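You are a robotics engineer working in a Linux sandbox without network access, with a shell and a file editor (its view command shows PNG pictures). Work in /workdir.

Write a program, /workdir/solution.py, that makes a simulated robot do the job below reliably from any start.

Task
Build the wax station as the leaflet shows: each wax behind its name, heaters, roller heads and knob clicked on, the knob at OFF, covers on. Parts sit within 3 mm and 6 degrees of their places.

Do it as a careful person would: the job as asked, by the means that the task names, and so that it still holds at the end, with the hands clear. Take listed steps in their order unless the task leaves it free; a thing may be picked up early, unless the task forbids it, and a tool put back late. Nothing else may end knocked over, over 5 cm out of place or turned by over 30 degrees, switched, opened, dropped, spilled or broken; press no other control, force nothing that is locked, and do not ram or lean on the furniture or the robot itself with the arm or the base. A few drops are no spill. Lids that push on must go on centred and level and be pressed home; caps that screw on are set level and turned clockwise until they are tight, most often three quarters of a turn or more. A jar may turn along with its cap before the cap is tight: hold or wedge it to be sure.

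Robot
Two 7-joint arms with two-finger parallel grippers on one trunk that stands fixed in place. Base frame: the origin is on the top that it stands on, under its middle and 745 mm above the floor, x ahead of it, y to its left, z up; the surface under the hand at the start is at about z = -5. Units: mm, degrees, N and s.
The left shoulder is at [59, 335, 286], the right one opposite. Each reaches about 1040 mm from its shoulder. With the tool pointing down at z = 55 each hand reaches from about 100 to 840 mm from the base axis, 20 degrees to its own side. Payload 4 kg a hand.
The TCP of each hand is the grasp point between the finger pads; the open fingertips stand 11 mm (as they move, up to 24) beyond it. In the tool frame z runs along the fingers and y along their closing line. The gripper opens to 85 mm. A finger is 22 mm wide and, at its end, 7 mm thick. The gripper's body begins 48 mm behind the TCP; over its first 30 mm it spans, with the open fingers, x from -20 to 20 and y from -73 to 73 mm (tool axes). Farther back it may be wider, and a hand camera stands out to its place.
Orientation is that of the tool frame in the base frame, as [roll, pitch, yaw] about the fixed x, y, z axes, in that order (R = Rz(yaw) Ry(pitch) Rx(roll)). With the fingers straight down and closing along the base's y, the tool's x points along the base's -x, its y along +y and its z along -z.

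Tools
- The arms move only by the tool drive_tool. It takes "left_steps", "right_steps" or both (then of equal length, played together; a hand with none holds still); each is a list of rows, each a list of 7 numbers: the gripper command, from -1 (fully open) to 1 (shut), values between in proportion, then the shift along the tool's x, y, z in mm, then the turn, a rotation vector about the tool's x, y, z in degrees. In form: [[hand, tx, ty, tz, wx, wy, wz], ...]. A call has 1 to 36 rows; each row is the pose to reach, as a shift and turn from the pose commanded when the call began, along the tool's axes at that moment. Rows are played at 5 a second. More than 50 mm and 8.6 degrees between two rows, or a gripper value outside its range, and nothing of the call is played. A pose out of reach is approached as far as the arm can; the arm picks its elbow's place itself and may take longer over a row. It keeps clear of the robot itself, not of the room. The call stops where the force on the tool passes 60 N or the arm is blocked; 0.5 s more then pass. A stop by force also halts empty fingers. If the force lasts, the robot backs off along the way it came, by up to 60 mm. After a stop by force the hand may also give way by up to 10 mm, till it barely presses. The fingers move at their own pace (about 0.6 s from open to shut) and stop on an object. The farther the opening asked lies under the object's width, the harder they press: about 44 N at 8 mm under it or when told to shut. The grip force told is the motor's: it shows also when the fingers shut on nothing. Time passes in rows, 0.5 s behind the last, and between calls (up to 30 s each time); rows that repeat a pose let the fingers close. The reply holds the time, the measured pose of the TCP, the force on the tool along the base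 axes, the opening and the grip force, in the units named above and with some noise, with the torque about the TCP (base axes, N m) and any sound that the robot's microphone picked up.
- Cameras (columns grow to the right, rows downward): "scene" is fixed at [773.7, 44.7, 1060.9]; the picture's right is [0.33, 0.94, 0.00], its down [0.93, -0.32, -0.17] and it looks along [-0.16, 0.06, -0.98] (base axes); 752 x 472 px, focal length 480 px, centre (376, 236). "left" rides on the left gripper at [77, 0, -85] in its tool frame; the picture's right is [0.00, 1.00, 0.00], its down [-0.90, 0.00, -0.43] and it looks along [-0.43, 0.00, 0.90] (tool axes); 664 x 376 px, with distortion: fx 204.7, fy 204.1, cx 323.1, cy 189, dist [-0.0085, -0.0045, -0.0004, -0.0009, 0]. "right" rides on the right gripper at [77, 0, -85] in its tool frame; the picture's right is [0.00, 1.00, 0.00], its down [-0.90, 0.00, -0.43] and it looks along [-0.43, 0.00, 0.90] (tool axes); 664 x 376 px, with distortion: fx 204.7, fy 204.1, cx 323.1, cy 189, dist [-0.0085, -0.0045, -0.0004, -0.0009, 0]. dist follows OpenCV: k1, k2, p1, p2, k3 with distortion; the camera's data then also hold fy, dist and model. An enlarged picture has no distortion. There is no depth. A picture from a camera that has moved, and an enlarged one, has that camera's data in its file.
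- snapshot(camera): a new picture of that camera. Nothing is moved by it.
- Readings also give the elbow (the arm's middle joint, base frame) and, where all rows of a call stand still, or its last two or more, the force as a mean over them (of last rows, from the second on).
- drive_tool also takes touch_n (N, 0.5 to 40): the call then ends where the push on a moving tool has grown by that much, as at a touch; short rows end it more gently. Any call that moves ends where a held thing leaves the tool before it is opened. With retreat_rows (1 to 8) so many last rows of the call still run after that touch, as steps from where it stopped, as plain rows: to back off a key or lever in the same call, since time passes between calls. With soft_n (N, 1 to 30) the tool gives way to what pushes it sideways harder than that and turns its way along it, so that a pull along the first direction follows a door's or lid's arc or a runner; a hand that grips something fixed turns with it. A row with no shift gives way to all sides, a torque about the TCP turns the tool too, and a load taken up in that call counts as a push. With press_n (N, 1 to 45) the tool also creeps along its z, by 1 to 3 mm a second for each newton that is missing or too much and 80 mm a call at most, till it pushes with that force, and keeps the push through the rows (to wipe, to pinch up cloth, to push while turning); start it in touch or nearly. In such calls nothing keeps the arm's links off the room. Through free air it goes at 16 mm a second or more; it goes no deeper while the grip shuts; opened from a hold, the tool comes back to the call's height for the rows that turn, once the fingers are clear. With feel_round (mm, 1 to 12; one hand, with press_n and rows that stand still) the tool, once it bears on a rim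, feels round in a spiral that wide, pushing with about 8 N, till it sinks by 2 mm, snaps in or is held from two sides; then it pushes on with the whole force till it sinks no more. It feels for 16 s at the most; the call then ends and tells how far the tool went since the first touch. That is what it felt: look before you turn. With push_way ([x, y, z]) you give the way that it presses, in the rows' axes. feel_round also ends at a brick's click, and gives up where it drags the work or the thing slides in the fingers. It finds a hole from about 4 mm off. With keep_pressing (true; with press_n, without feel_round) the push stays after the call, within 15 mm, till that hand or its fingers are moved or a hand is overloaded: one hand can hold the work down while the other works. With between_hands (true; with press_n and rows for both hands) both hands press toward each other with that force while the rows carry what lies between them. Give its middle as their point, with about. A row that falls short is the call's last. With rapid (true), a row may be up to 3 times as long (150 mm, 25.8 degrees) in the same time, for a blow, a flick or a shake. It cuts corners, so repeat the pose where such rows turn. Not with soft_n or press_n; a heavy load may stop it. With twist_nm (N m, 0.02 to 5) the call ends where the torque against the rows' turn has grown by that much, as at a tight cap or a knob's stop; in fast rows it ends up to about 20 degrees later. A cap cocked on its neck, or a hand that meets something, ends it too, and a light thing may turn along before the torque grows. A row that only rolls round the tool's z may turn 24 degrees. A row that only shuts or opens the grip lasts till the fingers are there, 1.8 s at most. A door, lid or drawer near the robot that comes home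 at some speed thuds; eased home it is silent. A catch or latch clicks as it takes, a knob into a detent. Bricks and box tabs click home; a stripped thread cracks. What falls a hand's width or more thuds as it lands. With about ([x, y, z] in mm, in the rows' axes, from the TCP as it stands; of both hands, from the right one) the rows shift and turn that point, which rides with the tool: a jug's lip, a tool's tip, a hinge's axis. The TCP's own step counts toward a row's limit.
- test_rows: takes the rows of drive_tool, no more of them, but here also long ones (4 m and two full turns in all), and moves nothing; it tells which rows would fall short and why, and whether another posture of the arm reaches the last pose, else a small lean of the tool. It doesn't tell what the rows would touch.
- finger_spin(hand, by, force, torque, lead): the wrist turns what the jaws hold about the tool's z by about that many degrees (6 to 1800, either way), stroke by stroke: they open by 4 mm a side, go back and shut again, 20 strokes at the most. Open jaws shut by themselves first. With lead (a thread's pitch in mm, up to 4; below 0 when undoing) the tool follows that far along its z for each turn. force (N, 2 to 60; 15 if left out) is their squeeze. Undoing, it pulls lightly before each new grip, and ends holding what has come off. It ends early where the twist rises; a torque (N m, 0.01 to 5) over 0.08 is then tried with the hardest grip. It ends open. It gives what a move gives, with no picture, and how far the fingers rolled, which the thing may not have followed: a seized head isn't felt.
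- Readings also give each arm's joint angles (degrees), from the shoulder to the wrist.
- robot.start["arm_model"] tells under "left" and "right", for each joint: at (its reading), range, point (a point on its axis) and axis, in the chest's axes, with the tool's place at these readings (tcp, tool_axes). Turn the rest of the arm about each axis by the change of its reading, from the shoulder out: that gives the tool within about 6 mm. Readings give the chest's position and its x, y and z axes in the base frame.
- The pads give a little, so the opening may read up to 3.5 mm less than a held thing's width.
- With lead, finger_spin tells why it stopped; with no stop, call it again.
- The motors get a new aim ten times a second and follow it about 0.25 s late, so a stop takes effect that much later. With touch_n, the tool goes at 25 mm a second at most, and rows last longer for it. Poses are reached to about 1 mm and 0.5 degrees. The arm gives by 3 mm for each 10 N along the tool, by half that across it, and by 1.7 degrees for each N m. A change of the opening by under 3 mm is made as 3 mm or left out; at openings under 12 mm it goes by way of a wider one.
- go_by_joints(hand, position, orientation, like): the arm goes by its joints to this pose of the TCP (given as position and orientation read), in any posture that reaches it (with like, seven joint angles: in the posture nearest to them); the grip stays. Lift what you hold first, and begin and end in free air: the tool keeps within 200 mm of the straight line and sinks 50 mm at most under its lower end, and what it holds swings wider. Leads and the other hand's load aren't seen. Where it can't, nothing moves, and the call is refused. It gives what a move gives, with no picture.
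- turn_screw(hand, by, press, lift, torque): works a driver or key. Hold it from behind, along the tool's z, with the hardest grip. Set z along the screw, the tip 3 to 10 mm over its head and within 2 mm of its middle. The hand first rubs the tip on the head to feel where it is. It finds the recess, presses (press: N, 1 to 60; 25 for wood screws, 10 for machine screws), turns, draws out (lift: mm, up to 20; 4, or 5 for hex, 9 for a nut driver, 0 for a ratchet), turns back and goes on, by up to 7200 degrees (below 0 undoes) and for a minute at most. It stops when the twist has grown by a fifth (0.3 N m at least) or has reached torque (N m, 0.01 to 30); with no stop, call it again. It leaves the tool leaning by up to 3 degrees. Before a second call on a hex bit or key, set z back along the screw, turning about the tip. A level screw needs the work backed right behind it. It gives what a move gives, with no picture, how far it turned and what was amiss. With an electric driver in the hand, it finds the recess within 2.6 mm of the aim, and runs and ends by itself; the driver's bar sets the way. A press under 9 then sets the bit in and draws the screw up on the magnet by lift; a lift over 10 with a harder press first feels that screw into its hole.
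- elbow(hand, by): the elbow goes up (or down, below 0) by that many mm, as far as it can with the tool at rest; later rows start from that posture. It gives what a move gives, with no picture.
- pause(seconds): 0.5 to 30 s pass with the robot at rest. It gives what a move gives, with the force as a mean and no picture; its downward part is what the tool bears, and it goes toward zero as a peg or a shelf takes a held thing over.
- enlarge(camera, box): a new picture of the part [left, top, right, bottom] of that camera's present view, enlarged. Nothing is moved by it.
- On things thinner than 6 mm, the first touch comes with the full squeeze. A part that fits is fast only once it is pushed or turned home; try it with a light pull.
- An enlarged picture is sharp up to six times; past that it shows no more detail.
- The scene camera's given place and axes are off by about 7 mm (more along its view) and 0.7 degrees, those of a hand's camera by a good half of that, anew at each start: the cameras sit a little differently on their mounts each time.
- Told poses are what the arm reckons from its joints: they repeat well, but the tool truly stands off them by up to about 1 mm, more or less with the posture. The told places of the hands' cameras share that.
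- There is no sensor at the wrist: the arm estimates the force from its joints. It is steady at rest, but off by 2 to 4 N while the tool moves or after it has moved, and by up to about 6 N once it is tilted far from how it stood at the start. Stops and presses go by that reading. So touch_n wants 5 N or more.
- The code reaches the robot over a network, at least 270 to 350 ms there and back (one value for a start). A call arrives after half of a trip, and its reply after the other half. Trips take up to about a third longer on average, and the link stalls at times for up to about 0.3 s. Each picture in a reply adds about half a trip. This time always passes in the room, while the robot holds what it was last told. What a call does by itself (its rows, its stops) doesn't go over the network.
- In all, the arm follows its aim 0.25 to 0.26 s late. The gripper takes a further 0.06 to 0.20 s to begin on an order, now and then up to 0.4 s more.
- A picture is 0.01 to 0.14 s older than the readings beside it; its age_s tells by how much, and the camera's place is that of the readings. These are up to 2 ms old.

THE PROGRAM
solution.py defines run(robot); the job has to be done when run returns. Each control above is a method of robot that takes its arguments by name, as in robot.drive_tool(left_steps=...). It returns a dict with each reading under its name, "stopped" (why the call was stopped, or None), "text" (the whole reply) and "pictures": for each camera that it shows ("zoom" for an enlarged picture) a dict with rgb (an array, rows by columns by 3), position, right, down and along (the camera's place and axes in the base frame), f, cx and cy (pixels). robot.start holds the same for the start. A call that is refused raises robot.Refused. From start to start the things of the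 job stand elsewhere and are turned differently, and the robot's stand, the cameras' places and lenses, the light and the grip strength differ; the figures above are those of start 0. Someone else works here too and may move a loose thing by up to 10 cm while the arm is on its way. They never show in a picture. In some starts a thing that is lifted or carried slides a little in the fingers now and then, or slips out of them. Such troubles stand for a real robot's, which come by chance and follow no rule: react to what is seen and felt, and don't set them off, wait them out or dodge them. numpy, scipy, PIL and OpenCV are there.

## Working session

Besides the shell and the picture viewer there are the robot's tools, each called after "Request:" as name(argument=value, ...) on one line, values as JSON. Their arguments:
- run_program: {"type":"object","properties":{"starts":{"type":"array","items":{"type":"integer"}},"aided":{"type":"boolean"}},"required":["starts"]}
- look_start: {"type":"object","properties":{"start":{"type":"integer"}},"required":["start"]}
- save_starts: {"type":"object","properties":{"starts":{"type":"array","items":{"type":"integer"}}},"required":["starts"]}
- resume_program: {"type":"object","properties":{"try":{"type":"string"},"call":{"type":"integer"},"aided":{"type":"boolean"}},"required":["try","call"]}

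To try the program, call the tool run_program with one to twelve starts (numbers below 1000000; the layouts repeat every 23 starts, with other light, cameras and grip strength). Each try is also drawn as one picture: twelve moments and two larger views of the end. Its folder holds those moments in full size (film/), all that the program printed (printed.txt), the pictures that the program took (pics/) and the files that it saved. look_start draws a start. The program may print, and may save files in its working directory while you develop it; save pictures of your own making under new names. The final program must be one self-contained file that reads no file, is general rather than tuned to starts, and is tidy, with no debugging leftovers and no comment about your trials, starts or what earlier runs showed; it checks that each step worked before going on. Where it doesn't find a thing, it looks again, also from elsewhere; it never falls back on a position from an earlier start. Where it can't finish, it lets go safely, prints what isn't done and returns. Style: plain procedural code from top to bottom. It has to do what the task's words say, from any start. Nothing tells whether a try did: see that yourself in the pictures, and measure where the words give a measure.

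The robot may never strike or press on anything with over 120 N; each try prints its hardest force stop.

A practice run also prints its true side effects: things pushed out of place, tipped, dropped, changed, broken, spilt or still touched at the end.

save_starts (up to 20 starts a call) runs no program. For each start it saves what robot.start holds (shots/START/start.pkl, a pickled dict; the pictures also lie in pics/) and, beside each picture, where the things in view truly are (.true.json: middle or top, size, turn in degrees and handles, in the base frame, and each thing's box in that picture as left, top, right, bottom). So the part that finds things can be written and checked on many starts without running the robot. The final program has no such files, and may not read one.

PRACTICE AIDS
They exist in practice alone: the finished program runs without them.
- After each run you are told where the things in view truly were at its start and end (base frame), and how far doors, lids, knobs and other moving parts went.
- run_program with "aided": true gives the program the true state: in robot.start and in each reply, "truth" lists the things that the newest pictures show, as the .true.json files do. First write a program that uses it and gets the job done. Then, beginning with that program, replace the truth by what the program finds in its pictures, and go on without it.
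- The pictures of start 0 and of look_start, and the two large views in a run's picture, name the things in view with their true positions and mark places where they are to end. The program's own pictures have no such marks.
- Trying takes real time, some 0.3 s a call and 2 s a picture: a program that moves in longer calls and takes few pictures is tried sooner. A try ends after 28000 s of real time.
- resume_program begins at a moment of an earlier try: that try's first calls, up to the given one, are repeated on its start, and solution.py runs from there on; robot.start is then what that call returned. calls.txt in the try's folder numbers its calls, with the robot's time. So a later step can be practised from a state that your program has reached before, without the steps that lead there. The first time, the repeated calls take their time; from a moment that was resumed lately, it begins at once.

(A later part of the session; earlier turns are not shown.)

View /workdir/pics/a.png

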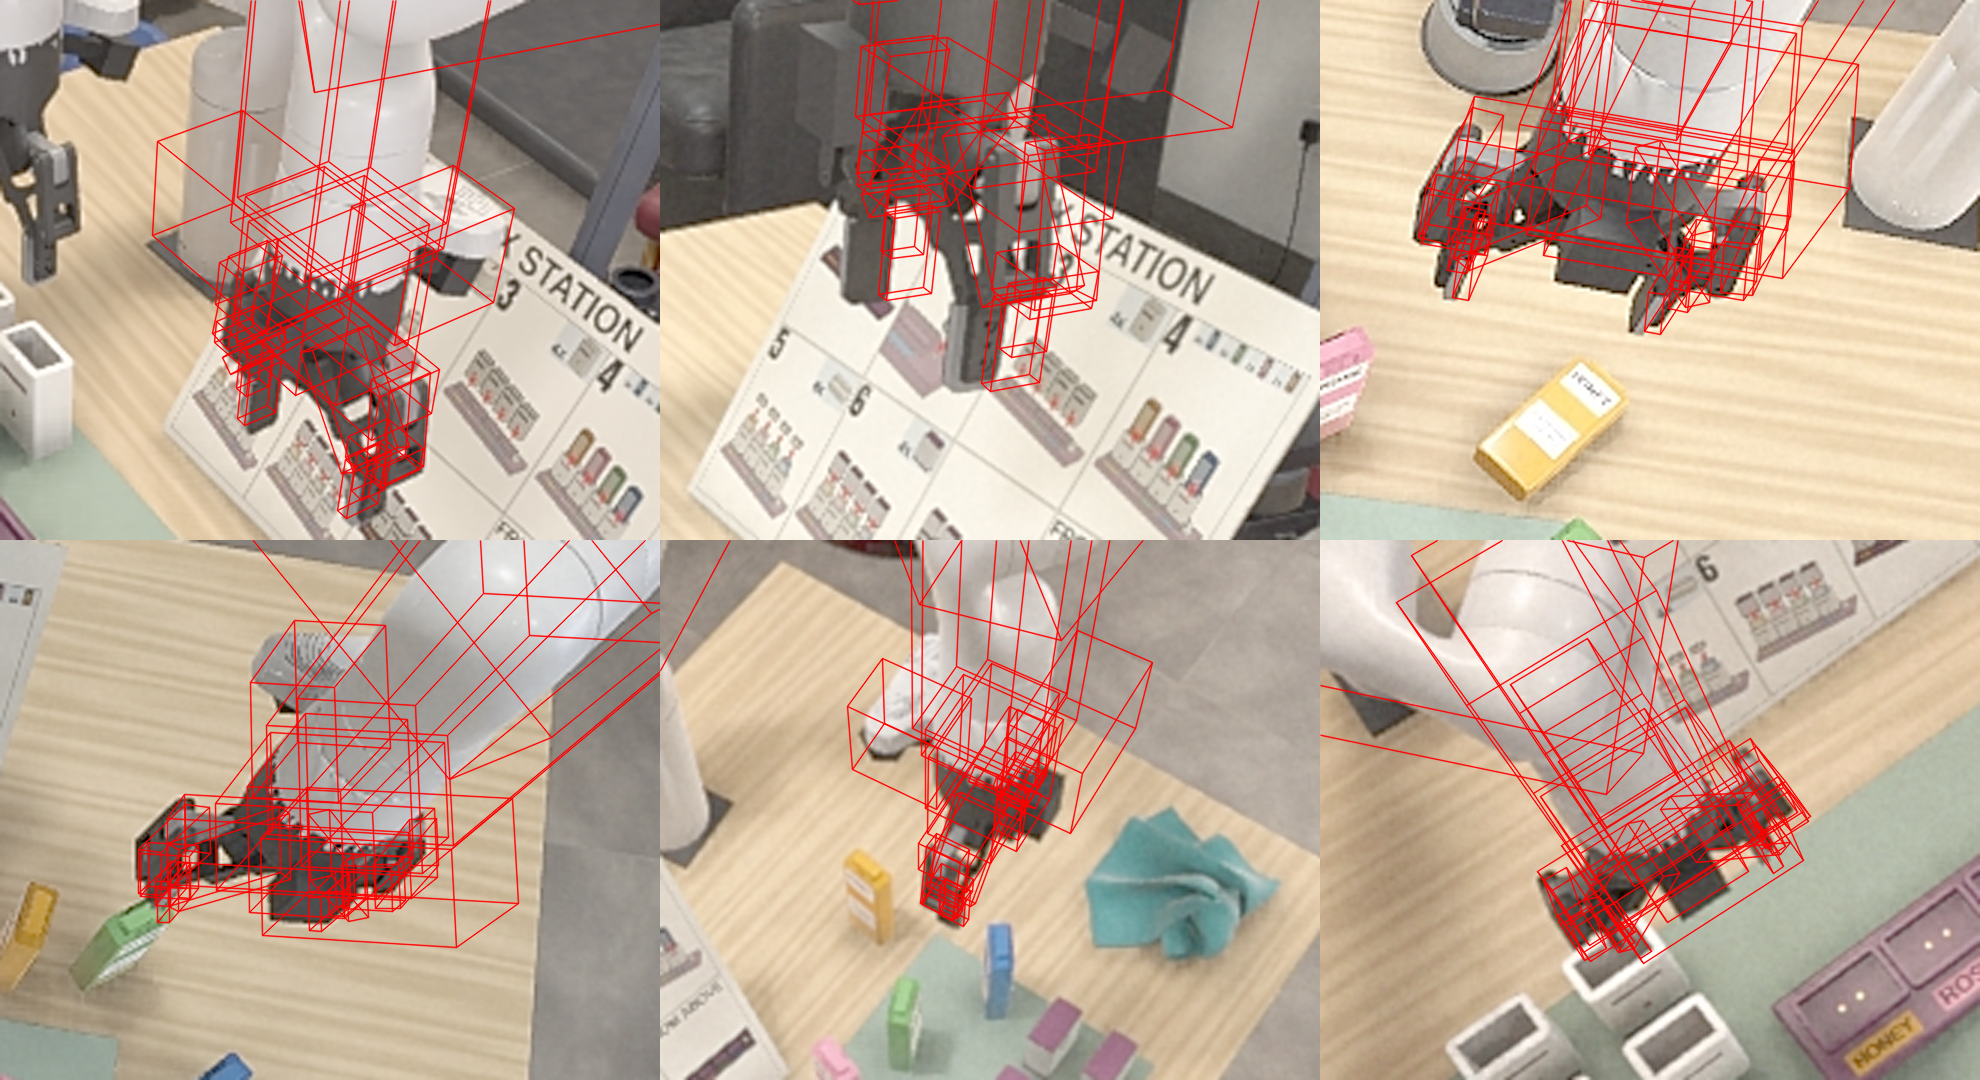

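```bash
cd /workdir && for f in src/*.py; do echo "#### $f"; cat $f; done
```

```text
#### src/00_head.py
"""Builds the roll-on wax station in the leaflet's order: knob, heaters, waxes, roller heads, covers."""

import functools
import itertools

import cv2
import numpy as np
from numpy.linalg import inv, norm
from scipy.linalg import block_diag
from scipy.optimize import least_squares
from scipy.spatial import ConvexHull
from scipy.spatial.transform import Rotation


#### src/10_geometry.py
# ----------------------------------------------------------------------------------------------
# Geometry. A pose is a 4 x 4 matrix. A box is the pose of its middle with its half sizes in the
# unused last row, so that many boxes fit in one array.
# ----------------------------------------------------------------------------------------------

X, Y, Z = np.eye(3)
NO_BOXES = np.zeros((0, 4, 4))


def shift(x, y=None, z=None):
    pose = np.eye(4)
    pose[:3, 3] = x if y is None else (x, y, z)
    return pose


def turn(vector):
    pose = np.eye(4)
    pose[:3, :3] = cv2.Rodrigues(np.radians(np.asarray(vector, float)))[0]
    return pose


def turn_of(pose):
    return Rotation.from_matrix(pose[:3, :3]).as_rotvec(degrees=True)


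def carry(pose, points):
    return np.asarray(points, float) @ pose[:3, :3].T + pose[:3, 3]


def nudged(pose, step):
    """The pose after a shift and a turn along its own axes."""
    return pose @ shift(step[:3]) @ turn(step[3:6])


def step_between(first, second):
    change = inv(first) @ second
    return np.r_[change[:3, 3], turn_of(change)]


def wrapped(angle):
    return (angle + 180) % 360 - 180


def heading(vector):
    return np.degrees(np.arctan2(vector[1], vector[0]))


def angle_between(first, second):
    return np.degrees(np.arccos(np.clip(first @ second, -1, 1)))


def box(low, high, pose=np.eye(4)):
    result = pose @ shift((np.array(low, float) + high) / 2)
    result[3, :3] = np.abs(np.array(high, float) - low) / 2
    return result[None]


def placed(pose, boxes, grow=0.0):
    result = boxes.copy()
    result[:, :3] = pose[:3, :3] @ boxes[:, :3]
    result[:, :3, 3] += pose[:3, 3]
    result[:, 3, :3] += grow
    return result


def joined(boxes):
    return np.concatenate([NO_BOXES, *boxes])


def gaps(first, second):
    """For each box of the second set, its least gap to the first set (negative: overlap)."""
    apart = second[None, :, :3, 3] - first[:, None, :3, 3]
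    result = norm(apart, axis=2) - norm(first[:, 3, :3], axis=1)[:, None] - norm(second[:, 3, :3], axis=1)
    i, j = np.nonzero(result < 30)
    a, b = first[i, :3, :3], second[j, :3, :3]
    own_a, own_b = a.transpose(0, 2, 1), b.transpose(0, 2, 1)
    axes = np.concatenate([own_a, own_b, np.cross(own_a[:, :, None], own_b[:, None]).reshape(-1, 9, 3)], 1)
    length = norm(axes, axis=2)
    gap = (np.abs(axes @ apart[i, j][:, :, None]) - np.abs(axes @ a) @ first[i, 3, :3][:, :, None]
           - np.abs(axes @ b) @ second[j, 3, :3][:, :, None])[:, :, 0]
    result[i, j] = np.where(length > 0.01, gap / np.maximum(length, 0.01), -np.inf).max(1, initial=-np.inf)
    return result.min(0, initial=np.inf)


def least_gap(first, second):
    return gaps(first, second).min(initial=np.inf)


def behind_boxes(points, eye, boxes):
    """Which of the points the boxes hide from the eye."""
    hidden = np.zeros(len(points), bool)
    for one in boxes:
        start = (eye - one[:3, 3]) @ one[:3, :3]
        way = (points - eye) @ one[:3, :3] + 1e-9
        near, far = (-one[3, :3] - start) / way, (one[3, :3] - start) / way
        enter, leave = np.minimum(near, far).max(1), np.maximum(near, far).min(1)
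        hidden |= (enter < leave) & (enter < 1) & (enter > 0)
    return hidden


#### src/20_shapes.py
# ----------------------------------------------------------------------------------------------
# Shapes: convex solids and printed marks, turned into points along their edges.
# ----------------------------------------------------------------------------------------------

def ring(length, width, radius, z, x=0.0, y=0.0, steps=3):
    """The corners of a level rectangle with rounded corners."""
    points = []
    for quarter, (sx, sy) in enumerate(((1, 1), (-1, 1), (-1, -1), (1, -1))):
        for a in (quarter + np.linspace(0, 1, steps + 1 if radius else 1)) * np.pi / 2:
            points.append((x + sx * (length / 2 - radius) + radius * np.cos(a),
                           y + sy * (width / 2 - radius) + radius * np.sin(a), z))
    return np.array(points)


def disc(diameter, z, x=0.0, y=0.0, steps=6):
    return ring(diameter, diameter, diameter / 2, z, x, y, steps)


def block(length, width, radius, bottom, top, foot=0.0, shoulder=0.0, x=0.0, y=0.0):
    """Rings of a block whose lower and upper edges are rounded by foot and shoulder."""
    rings = []
    for a in np.radians([0, 30, 60, 90]):
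        for r, z in ((foot, bottom + foot * (1 - np.cos(a))), (shoulder, top - shoulder * (1 - np.cos(a)))):
            inset = r * (1 - np.sin(a))
            rings.append(ring(length - 2 * inset, width - 2 * inset, radius - inset, z, x, y))
    return rings


def on_both_faces(length, height, z, thickness):
    flat = ring(length, height, 0, 0)
    return [(np.c_[flat[:, 0], flat[:, 2] + side * thickness / 2, flat[:, 1] + z], side * Y) for side in (1, -1)]


def make_shape(solids, marks=(), screens=()):
    """Solids are stacks of rings; marks are outlines with their face's normal; screens only hide."""
    edges = []
    hulls = [np.unique(ConvexHull(np.vstack(s)).equations.round(4), axis=0) for s in (*solids, *screens)]
    for corners in solids:
        corners = np.unique(np.vstack(corners).round(6), axis=0)
        hull = ConvexHull(corners)
        for face, neighbours in enumerate(hull.neighbors):
            for corner, other in enumerate(neighbours):
                one, two = hull.equations[face, :3], hull.equations[other, :3]
                if face < other and one @ two < 0.9999:
                    edges.append((*corners[np.delete(hull.simplices[face], corner)], one, two, one @ two < 0.8))
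    for outline, normal in marks:
        edges += [(a, b, normal, normal, True) for a, b in zip(outline, np.roll(outline, 1, 0)) if norm(a - b) > 0.01]
    return dict(edges=[np.array(column) for column in zip(*edges)], hulls=hulls, samples={})


def edge_samples(shape, spacing):
    if spacing not in shape["samples"]:
        start, end, one, two, sharp = shape["edges"]
        length = norm(end - start, axis=1)
        count = np.ceil(length / spacing).astype(int)
        i = np.repeat(np.arange(len(count)), count)
        along = np.concatenate([(np.arange(n) + 0.5) / n for n in count])[:, None]
        shape["samples"][spacing] = (start[i] + along * (end - start)[i], ((end - start) / length[:, None])[i],
                                     one[i], two[i], sharp[i], (length / count)[i])
    return shape["samples"][spacing]


def edges_seen(shape, eye, spacing):
    """Points, directions and lengths of the edge pieces that show from the eye (own frame)."""
    points, ways, one, two, sharp, length = edge_samples(shape, spacing)
    sight = (eye - points) / norm(eye - points, axis=1)[:, None]
    facing = np.sort([(one * sight).sum(1), (two * sight).sum(1)], axis=0)
    outline = (facing[0] <= 0) & (facing[1] > 0)
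    keep = np.nonzero(outline | (sharp & (facing[0] > 0) & (facing[1] > 0.2)))[0]
    for hull in shape["hulls"] if len(shape["hulls"]) > 1 else []:
        rate = sight[keep] @ hull[:, :3].T + 1e-9
        reach = -(points[keep] @ hull[:, :3].T + hull[:, 3] + 0.1) / rate
        enter, leave = np.where(rate < 0, reach, 0).max(1, initial=0), np.where(rate > 0, reach, np.inf).min(1)
        keep = keep[(enter >= leave) | (enter == 0)]
    return points[keep], ways[keep], length[keep]


#### src/30_models.py
# ----------------------------------------------------------------------------------------------
# The kit. A part's frame is at the middle of its foot, x along its length, z up. The dock's frame
# is on its plate amid the four pockets, x toward the knob, y toward the word OFF.
# ----------------------------------------------------------------------------------------------

WAXES = ("honey", "rose", "aloe", "azure")
POCKETS = (-114.0, -38.0, 38.0, 114.0)
SHAFT = (166.0, -8.0)
LABEL_Y = -39.0
DOCK_HEIGHT = 20.0
MAT_HEIGHT = 8.0
SIZES = dict(knob=(30, 30, 19), heater=(64, 38, 85), wax=(50, 24, 113), head=(49, 23, 23), cover=(58, 32, 62))

ROLLER = [np.c_[np.full(13, x), r * np.cos(np.linspace(0, np.pi, 13)), 18 + r * np.sin(np.linspace(0, np.pi, 13))]
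          for x, r in ((-21.3, 4), (-20.3, 5), (20.3, 5), (21.3, 4))]
SHAPES = dict(
    dock=make_shape(
        [block(360, 90, 4, -18, 0, 4, 4, 18, -10)],
        [(ring(65, 39, 0, 12, x), Z) for x in POCKETS]
        + [(ring(56, 18, 0, 0.4, x, LABEL_Y), Z) for x in POCKETS]
        + [(disc(4, 0.3, x + side, 0, 3), Z) for x in POCKETS for side in (-8, 8)]
        + [(ring(4.1, 2.1, 0, 10, *SHAFT), Z)],
        [block(74, 48, 0, -1, 12, x=x) for x in POCKETS]),
    knob=make_shape([[disc(30, 0), disc(30, 4)], [disc(25.2, 4), disc(24.1, 19)]],
                    [(ring(2, 9.7, 0, 19.2, 0, 5.6), Z)]),
    heater=make_shape([block(64, 38, 6, 0, 85, 2.2, 1.4)],
                      [(ring(51.1, 25.1, 0, 85), Z)] + on_both_faces(40, 6, 63, 38.4) + on_both_faces(6, 6, 27, 38.4)),
    wax=make_shape([block(50, 24, 4, 0, 105, 3), block(34, 13, 2, 105, 113, 0, 1.8)],
                   on_both_faces(38, 22, 90, 24.6) + on_both_faces(38, 26, 44, 24.6)),
    head=make_shape([[ring(49, 23, 4, 0), ring(49, 23, 4, 12), ring(47.2, 16, 3.2, 17)], ROLLER]),
    cover=make_shape([block(57.2, 31, 2.6, 0, 61.7)]))
DOCK_BOXES = joined([box((-162, -55, -DOCK_HEIGHT), (198, 35, 0)), box((-151, -23.5, 0), (151, 23.5, 12))])


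#### src/40_fit.py
# ----------------------------------------------------------------------------------------------
# Pictures, and fitting a shape's edges to them.
# ----------------------------------------------------------------------------------------------

def told_camera(picture):
    pose = shift(picture["position"])
    axes = np.array([picture["right"], picture["down"], picture["along"]]).T
    pose[:3, :3] = Rotation.from_matrix(axes).as_matrix()
    return pose


def make_view(picture, correction=np.eye(4), blockers=NO_BOXES):
    """A picture with its camera and its colour gradients. Blockers are the robot's own parts in it."""
    rgb = np.ascontiguousarray(picture["rgb"])
    smooth = cv2.GaussianBlur(rgb.astype(np.float32), (0, 0), 0.8)
    return dict(rgb=rgb, smooth=smooth, told=told_camera(picture), pose=told_camera(picture) @ correction,
                f=picture["f"], centre=np.array([picture["cx"], picture["cy"]]) - 0.5, blockers=blockers,
                gx=cv2.Sobel(smooth, cv2.CV_32F, 1, 0, scale=0.125),
                gy=cv2.Sobel(smooth, cv2.CV_32F, 0, 1, scale=0.125))


def project(view, points):
    local = (points - view["pose"][:3, 3]) @ view["pose"][:3, :3]
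    depth = np.maximum(local[..., 2], 1.0)
    return local[..., :2] / depth[..., None] * view["f"] + view["centre"], depth


def on_level(view, pixels, z):
    """Where the rays of these pixels meet the level z."""
    flat = (np.asarray(pixels, float) - view["centre"]) / view["f"]
    rays = flat @ view["pose"][:3, :2].T + view["pose"][:3, 2]
    eye = view["pose"][:3, 3]
    return eye + rays * ((z - eye[2]) / np.minimum(rays[..., 2], -1e-3))[..., None]


def in_picture(view, pixels, border=2):
    rows, columns = view["rgb"].shape[:2]
    return ((pixels > border) & (pixels < np.array([columns, rows]) - 1 - border)).all(-1)


def sampled(image, pixels):
    """The image's values at a two-dimensional array of pixel places."""
    return cv2.remap(image, pixels.astype(np.float32), None, cv2.INTER_LINEAR)


def outline_in(view, shape, pose, blockers):
    """The visible edge pieces: own points, pixels, pixel normals, pixels per mm, seen lengths."""
    eye = view["pose"][:3, 3]
    spacing = float(2 ** np.clip(np.round(np.log2(5 * norm(pose[:3, 3] - eye) / view["f"])), 0, 2))
    own, ways, length = edges_seen(shape, carry(inv(pose), eye), spacing)
    points = carry(pose, own)
    pixels, depth = project(view, points)
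    along = project(view, carry(pose, own + ways))[0] - pixels
    seen, scale = norm(along, axis=1) + 1e-9, view["f"] / depth
    keep = in_picture(view, pixels) & (seen > 0.15 * scale)
    keep[keep] = ~behind_boxes(points[keep], eye, joined([blockers, view["blockers"]]))
    normals = along[:, ::-1] * (1, -1) / seen[:, None]
    return own[keep], pixels[keep], normals[keep], scale[keep], (length * np.minimum(seen / scale, 1))[keep]


def match_edges(view, shape, pose, reach, blockers):
    """Looks up to reach mm to both sides of each edge piece for the picture's edge."""
    own, pixels, normals, scale, length = outline_in(view, shape, pose, blockers)
    if len(own) < 4:
        return None
    window = np.maximum(reach * scale, 2.0)
    offsets = np.arange(-np.ceil(min(window.max(), 60)) - 1, np.ceil(min(window.max(), 60)) + 1.5)
    places = pixels[:, None] + normals[:, None] * offsets[:, None]
    gx, gy = sampled(view["gx"], places), sampled(view["gy"], places)
    nx, ny = normals[:, 0, None, None], normals[:, 1, None, None]
    across, along = norm(gx * nx + gy * ny, axis=2), norm(gy * nx - gx * ny, axis=2)
    middle, before, after = across[:, 1:-1], across[:, :-2], across[:, 2:]
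    strength = np.maximum(middle - 2 * along[:, 1:-1] - 0.7, 0) * (middle >= before) * (middle > after)
    merit = strength / (strength + 8) * np.exp(-(offsets[1:-1] / window[:, None]) ** 2)
    best = np.arange(len(own)), merit.argmax(1)
    bend = np.minimum(before[best] + after[best] - 2 * middle[best], -1e-6)
    found = offsets[1:-1][best[1]] + np.clip((before[best] - after[best]) / (2 * bend), -0.5, 0.5)
    return dict(own=own, normals=normals, goal=pixels + normals * found[:, None], scale=scale, length=length,
                sure=strength[best] / (strength[best] + 3))


def edge_misses(view, match, pose):
    """How far, in mm, each matched edge lies from where the pose puts it."""
    return ((match["goal"] - project(view, carry(pose, match["own"]))[0]) * match["normals"]).sum(1) / match["scale"]


def fit(views, shape, guess, spread, reach, blockers=NO_BOXES, axes=None, slack=0.4, start=None):
    """Moves the shape till its edges lie on those in the views.

    Spread tells how far the guess may be off, along and about the given axes (mm, degrees);
    slack is how far each camera may be off. Gives the pose and the share of edges found.
    """
    pose = guess if start is None else start
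    own_axes = np.kron(np.eye(2), (np.eye(3) if axes is None else axes[:3, :3].T) @ guess[:3, :3])
    prior = own_axes.T @ np.diag(1 / np.square(np.array(spread, float))) @ own_axes
    drift = np.zeros((len(views), 3))
    matches = []
    for window in np.r_[np.geomspace(reach, 0.5, max(2, int(np.log(reach / 0.5) / 0.4) + 1)), 0.5]:
        matches = [match_edges(v, shape, shift(d) @ pose, window, blockers) for v, d in zip(views, drift)]
        for width in (0.6, 0.4, 0.3):
            matrix = block_diag(prior, np.eye(drift.size) / slack ** 2)
            pull = -matrix @ np.r_[step_between(guess, pose), drift.ravel()]
            for k, (view, match) in enumerate(zip(views, matches)):
                if match is None:
                    continue
                here = shift(drift[k]) @ pose
                miss = edge_misses(view, match, here)
                flat = (match["goal"] - view["centre"]) / view["f"]
                push = np.c_[match["normals"], -(match["normals"] * flat).sum(1)] @ view["pose"][:3, :3].T
                slope = np.zeros((len(miss), len(pull)))
                slope[:, :3] = push @ pose[:3, :3]
                slope[:, 3:6] = np.radians(np.cross(match["own"], slope[:, :3]))
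                slope[:, 6 + 3 * k:9 + 3 * k] = push
                tolerance = width * np.maximum(window, 2 / match["scale"])
                weight = (match["sure"] * match["length"] / 10 / (0.01 + (0.4 / match["scale"]) ** 2)
                          / (1 + (miss / tolerance) ** 2) ** 2)
                matrix += slope.T @ (slope * weight[:, None])
                pull += slope.T @ (miss * weight)
            step = np.linalg.solve(matrix, pull)
            pose, drift = nudged(pose, step), drift + step[6:].reshape(-1, 3)
    found = total = 0.0
    for view, match, d in zip(views, matches, drift):
        if match is not None:
            close = np.abs(edge_misses(view, match, shift(d) @ pose)) < np.maximum(0.4, 1.0 / match["scale"])
            found += (match["length"] * close * np.minimum(2 * match["sure"], 1)).sum()
            total += match["length"].sum()
    return pose, found / max(total, 40)


def edge_distances(view):
    """For twelve edge directions, each pixel's distance to such an edge, in quarter pixels."""
    if "distances" not in view:
        gx, gy = view["gx"], view["gy"]
        edge = cv2.Canny((gx * 16).astype(np.int16), (gy * 16).astype(np.int16), 30, 55, L2gradient=True) > 0
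        double = np.degrees(np.arctan2(2 * (gx * gy).sum(2), (gx * gx - gy * gy).sum(2)))
        maps = [cv2.distanceTransform(np.uint8(~(edge & (np.abs(wrapped(double - 30 * k)) < 32))), cv2.DIST_L2, 3)
                for k in range(12)]
        view["distances"] = np.uint8(np.minimum(maps, 63) * 4)
    return view["distances"]


def edge_scores(views, shape, pose, moves, blur, blockers=NO_BOXES):
    """For each move of the pose, the share of the shape's edges within about blur mm of a seen edge."""
    found, total = np.zeros(len(moves)), 0.0
    for view in views:
        own, _, normals, scale, length = outline_in(view, shape, pose, blockers)
        every = slice(None, None, len(own) // 150 + 1)
        own, normals, scale, length = own[every], normals[every], scale[every], length[every] * every.step
        distances = edge_distances(view)
        direction = np.round(np.degrees(np.arctan2(normals[:, 1], normals[:, 0])) / 15).astype(int) % 12
        pixels = np.round(project(view, carry(pose, own) + moves[:, None])[0]).astype(int)
        pixels = np.clip(pixels, 0, np.array(distances.shape[:0:-1]) - 1)
        distance = distances[direction, pixels[..., 1], pixels[..., 0]] / (4 * np.maximum(blur * scale, 1.5))
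        found += (1 / (1 + distance * distance)) @ length
        total += length.sum()
    return found / max(total, 40)


def grid(reach, step):
    return np.array(list(itertools.product(*[np.arange(-(r // s), r // s + 1) * s for r, s in zip(reach, step)])), float)


#### src/50_body.py
# ----------------------------------------------------------------------------------------------
# The robot's body: where its links are, and what it can reach.
# ----------------------------------------------------------------------------------------------

HANDS = ("left", "right")
OTHER = dict(left="right", right="left")
SHOULDERS = dict(left=np.array([60.0, 330.0, 286.0]), right=np.array([60.0, -330.0, 286.0]))
UPPER_ARM, FOREARM, WRIST_TO_TCP = 420.8, 314.3, 309.5
JOINT_LIMITS = np.array([(-175, 175), (-126, 126), (-175, 175), (2, 145), (-175, 175), (-117, 117), (-175, 175)])
FINGERS_DOWN = np.diag([-1.0, 1.0, -1.0, 1.0])
CAMERA_MOUNT = shift(77, 0, -85) @ turn([0, -25.5, 0]) @ turn([0, 0, 90])


def tool_at(position, yaw, lean=(0, 0, 0)):
    return shift(position) @ turn(lean) @ turn([0, 0, yaw]) @ FINGERS_DOWN


def lean_and_yaw(hand, tool):
    """The tool's lean from straight down, and its yaw counted so that the last joint never wraps."""
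    axis = np.cross(-Z, tool[:3, 2])
    lean = axis / (norm(axis) + 1e-12) * angle_between(-Z, tool[:3, 2])
    inward = heading(carry(tool, -WRIST_TO_TCP * Z) - SHOULDERS[hand]) + 180
    return lean, inward + wrapped(heading((turn(-lean) @ tool @ FINGERS_DOWN)[:3, 0]) - inward)


def fingertip(width):
    """How far the fingertips stand beyond the TCP at this opening."""
    return np.sqrt(57.5 ** 2 - (width / 2 - 5.6) ** 2) - 33


def bar(start, end, half_x, half_y, overhang=0.0, side=X):
    """A box along the line from start to end."""
    pose = shift(start)
    length = norm(np.subtract(end, start))
    pose[:3, 2] = np.subtract(end, start) / length
    pose[:3, 1] = np.cross(pose[:3, 2], side) / norm(np.cross(pose[:3, 2], side))
    pose[:3, 0] = np.cross(pose[:3, 1], pose[:3, 2])
    return box((-half_x, -half_y, -overhang), (half_x, half_y, length + overhang), pose)


@functools.lru_cache(None)
def hand_boxes(width):
    """The hand in the tool frame; the two pads come first."""
    y, tip = width / 2, fingertip(width)
    knuckle = tip - 44.5
    boxes = [box((-11, s * y, tip - 37.5), (11, s * (y + 7.5), tip)) for s in (1, -1)]
    for s in (1, -1):
        boxes += [box((-8, s * (y + 5), knuckle), (8, s * (y + 14), tip - 17)),
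                  box((-13.5, s * (y + 2), knuckle - 12), (13.5, s * (y + 31), knuckle + 3)),
                  bar((0, s * (y + 7.6), knuckle), (0, s * 13.2, -77.5), 19.5, 5.5, 5.5),
                  bar((0, s * (y + 25.6), knuckle - 6.5), (0, s * 62, -104 + 1.6 * tip), 13.5, 7, 6)]
    boxes += [box((-20, -68, -92), (20, 68, -63)),
              box((-38, -26, -150), (38, 26, -72)), box((-26, -44, -150), (26, 44, -72)),
              box((30, -24, -135), (101, 24, -74)),
              box((-46, -30, -350), (46, 30, -150)), box((-30, -46, -350), (30, 46, -150)),
              box((-82, -48, -200), (-30, 48, -145))]
    return joined(boxes)


def arm_boxes(shoulder, elbow, wrist):
    across = np.cross(elbow - shoulder, wrist - elbow)
    return joined([bar(shoulder, elbow, 52, 44, 40, across), bar(elbow, wrist, 52, 42, 40, across)])


def robot_boxes(reading, hand):
    tool = tool_pose(reading, hand)
    return joined([placed(tool, hand_boxes(round(reading[hand + "_width"]))),
                   arm_boxes(SHOULDERS[hand], np.array(reading[hand + "_elbow"]), carry(tool, -WRIST_TO_TCP * Z))])


def tool_pose(reading, hand):
    pose = shift(reading[hand + "_position"])
    pose[:3, :3] = Rotation.from_euler("xyz", reading[hand + "_orientation"], degrees=True).as_matrix()
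    return pose


def posture(hand, tool):
    """With the elbow up: the degrees left to the nearest joint limit or singular posture, and the links."""
    shoulder, wrist = SHOULDERS[hand], tool[:3, 3] - WRIST_TO_TCP * tool[:3, 2]
    span = norm(wrist - shoulder)
    if not 260 < span < 730 or norm((wrist - shoulder)[:2]) < 150:
        return -1.0, None
    out = (wrist - shoulder) / span
    up = (Z - out * out[2]) / norm(Z - out * out[2])
    along = (UPPER_ARM ** 2 - FOREARM ** 2 + span ** 2) / (2 * span)
    elbow = shoulder + along * out + np.sqrt(UPPER_ARM ** 2 - along ** 2) * up
    fore, across = (wrist - elbow) / FOREARM, np.array([out[1], -out[0], 0]) / norm(out[:2])
    local = np.array([np.cross(across, fore), across, fore]) @ tool[:3, :3]
    roll = heading(-local[:, 2])
    bend = np.degrees(np.arccos(np.clip(local[2, 2], -1, 1)))
    twist = wrapped(heading((local[0, 0] + local[1, 1], local[1, 0] - local[0, 1])) - roll)
    crook = angle_between((elbow - shoulder) / UPPER_ARM, fore)
    spare = min(125 - abs(roll), bend - 12, 115 - bend, 170 - abs(twist), crook - 14, 145 - crook,
                165 - abs(heading(out)))
    return spare, (shoulder, elbow, wrist)


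def forward(model, joints):
    """The tool's pose and each joint's point and axis at these joint angles."""
    pose, points, axes = shift(0, 0, SHOULDERS["left"][2]), [], []
    for point, axis, change in zip(np.array(model["point"]), np.array(model["axis"]), joints - model["at"]):
        points.append(carry(pose, point))
        axes.append(pose[:3, :3] @ axis)
        pose = pose @ shift(point) @ turn(axis * change) @ shift(-point)
    tool = shift(model["tcp"])
    tool[:3, :3] = np.array(model["tool_axes"]).T
    return pose @ tool, np.array(points), np.array(axes)


def followed(model, joints, tool):
    """The joint angles after the least joint motion that brings the tool to this nearby pose."""
    for _ in range(2):
        now, points, axes = forward(model, joints)
        slope = np.r_[np.cross(axes, now[:3, 3] - points).T / 300, axes.T]
        miss = np.r_[(tool - now)[:3, 3] / 300, np.radians(turn_of(tool @ inv(now)))]
        joints = joints + np.degrees(slope.T @ np.linalg.solve(slope @ slope.T + 1e-3 * np.eye(6), miss))
    return joints
```

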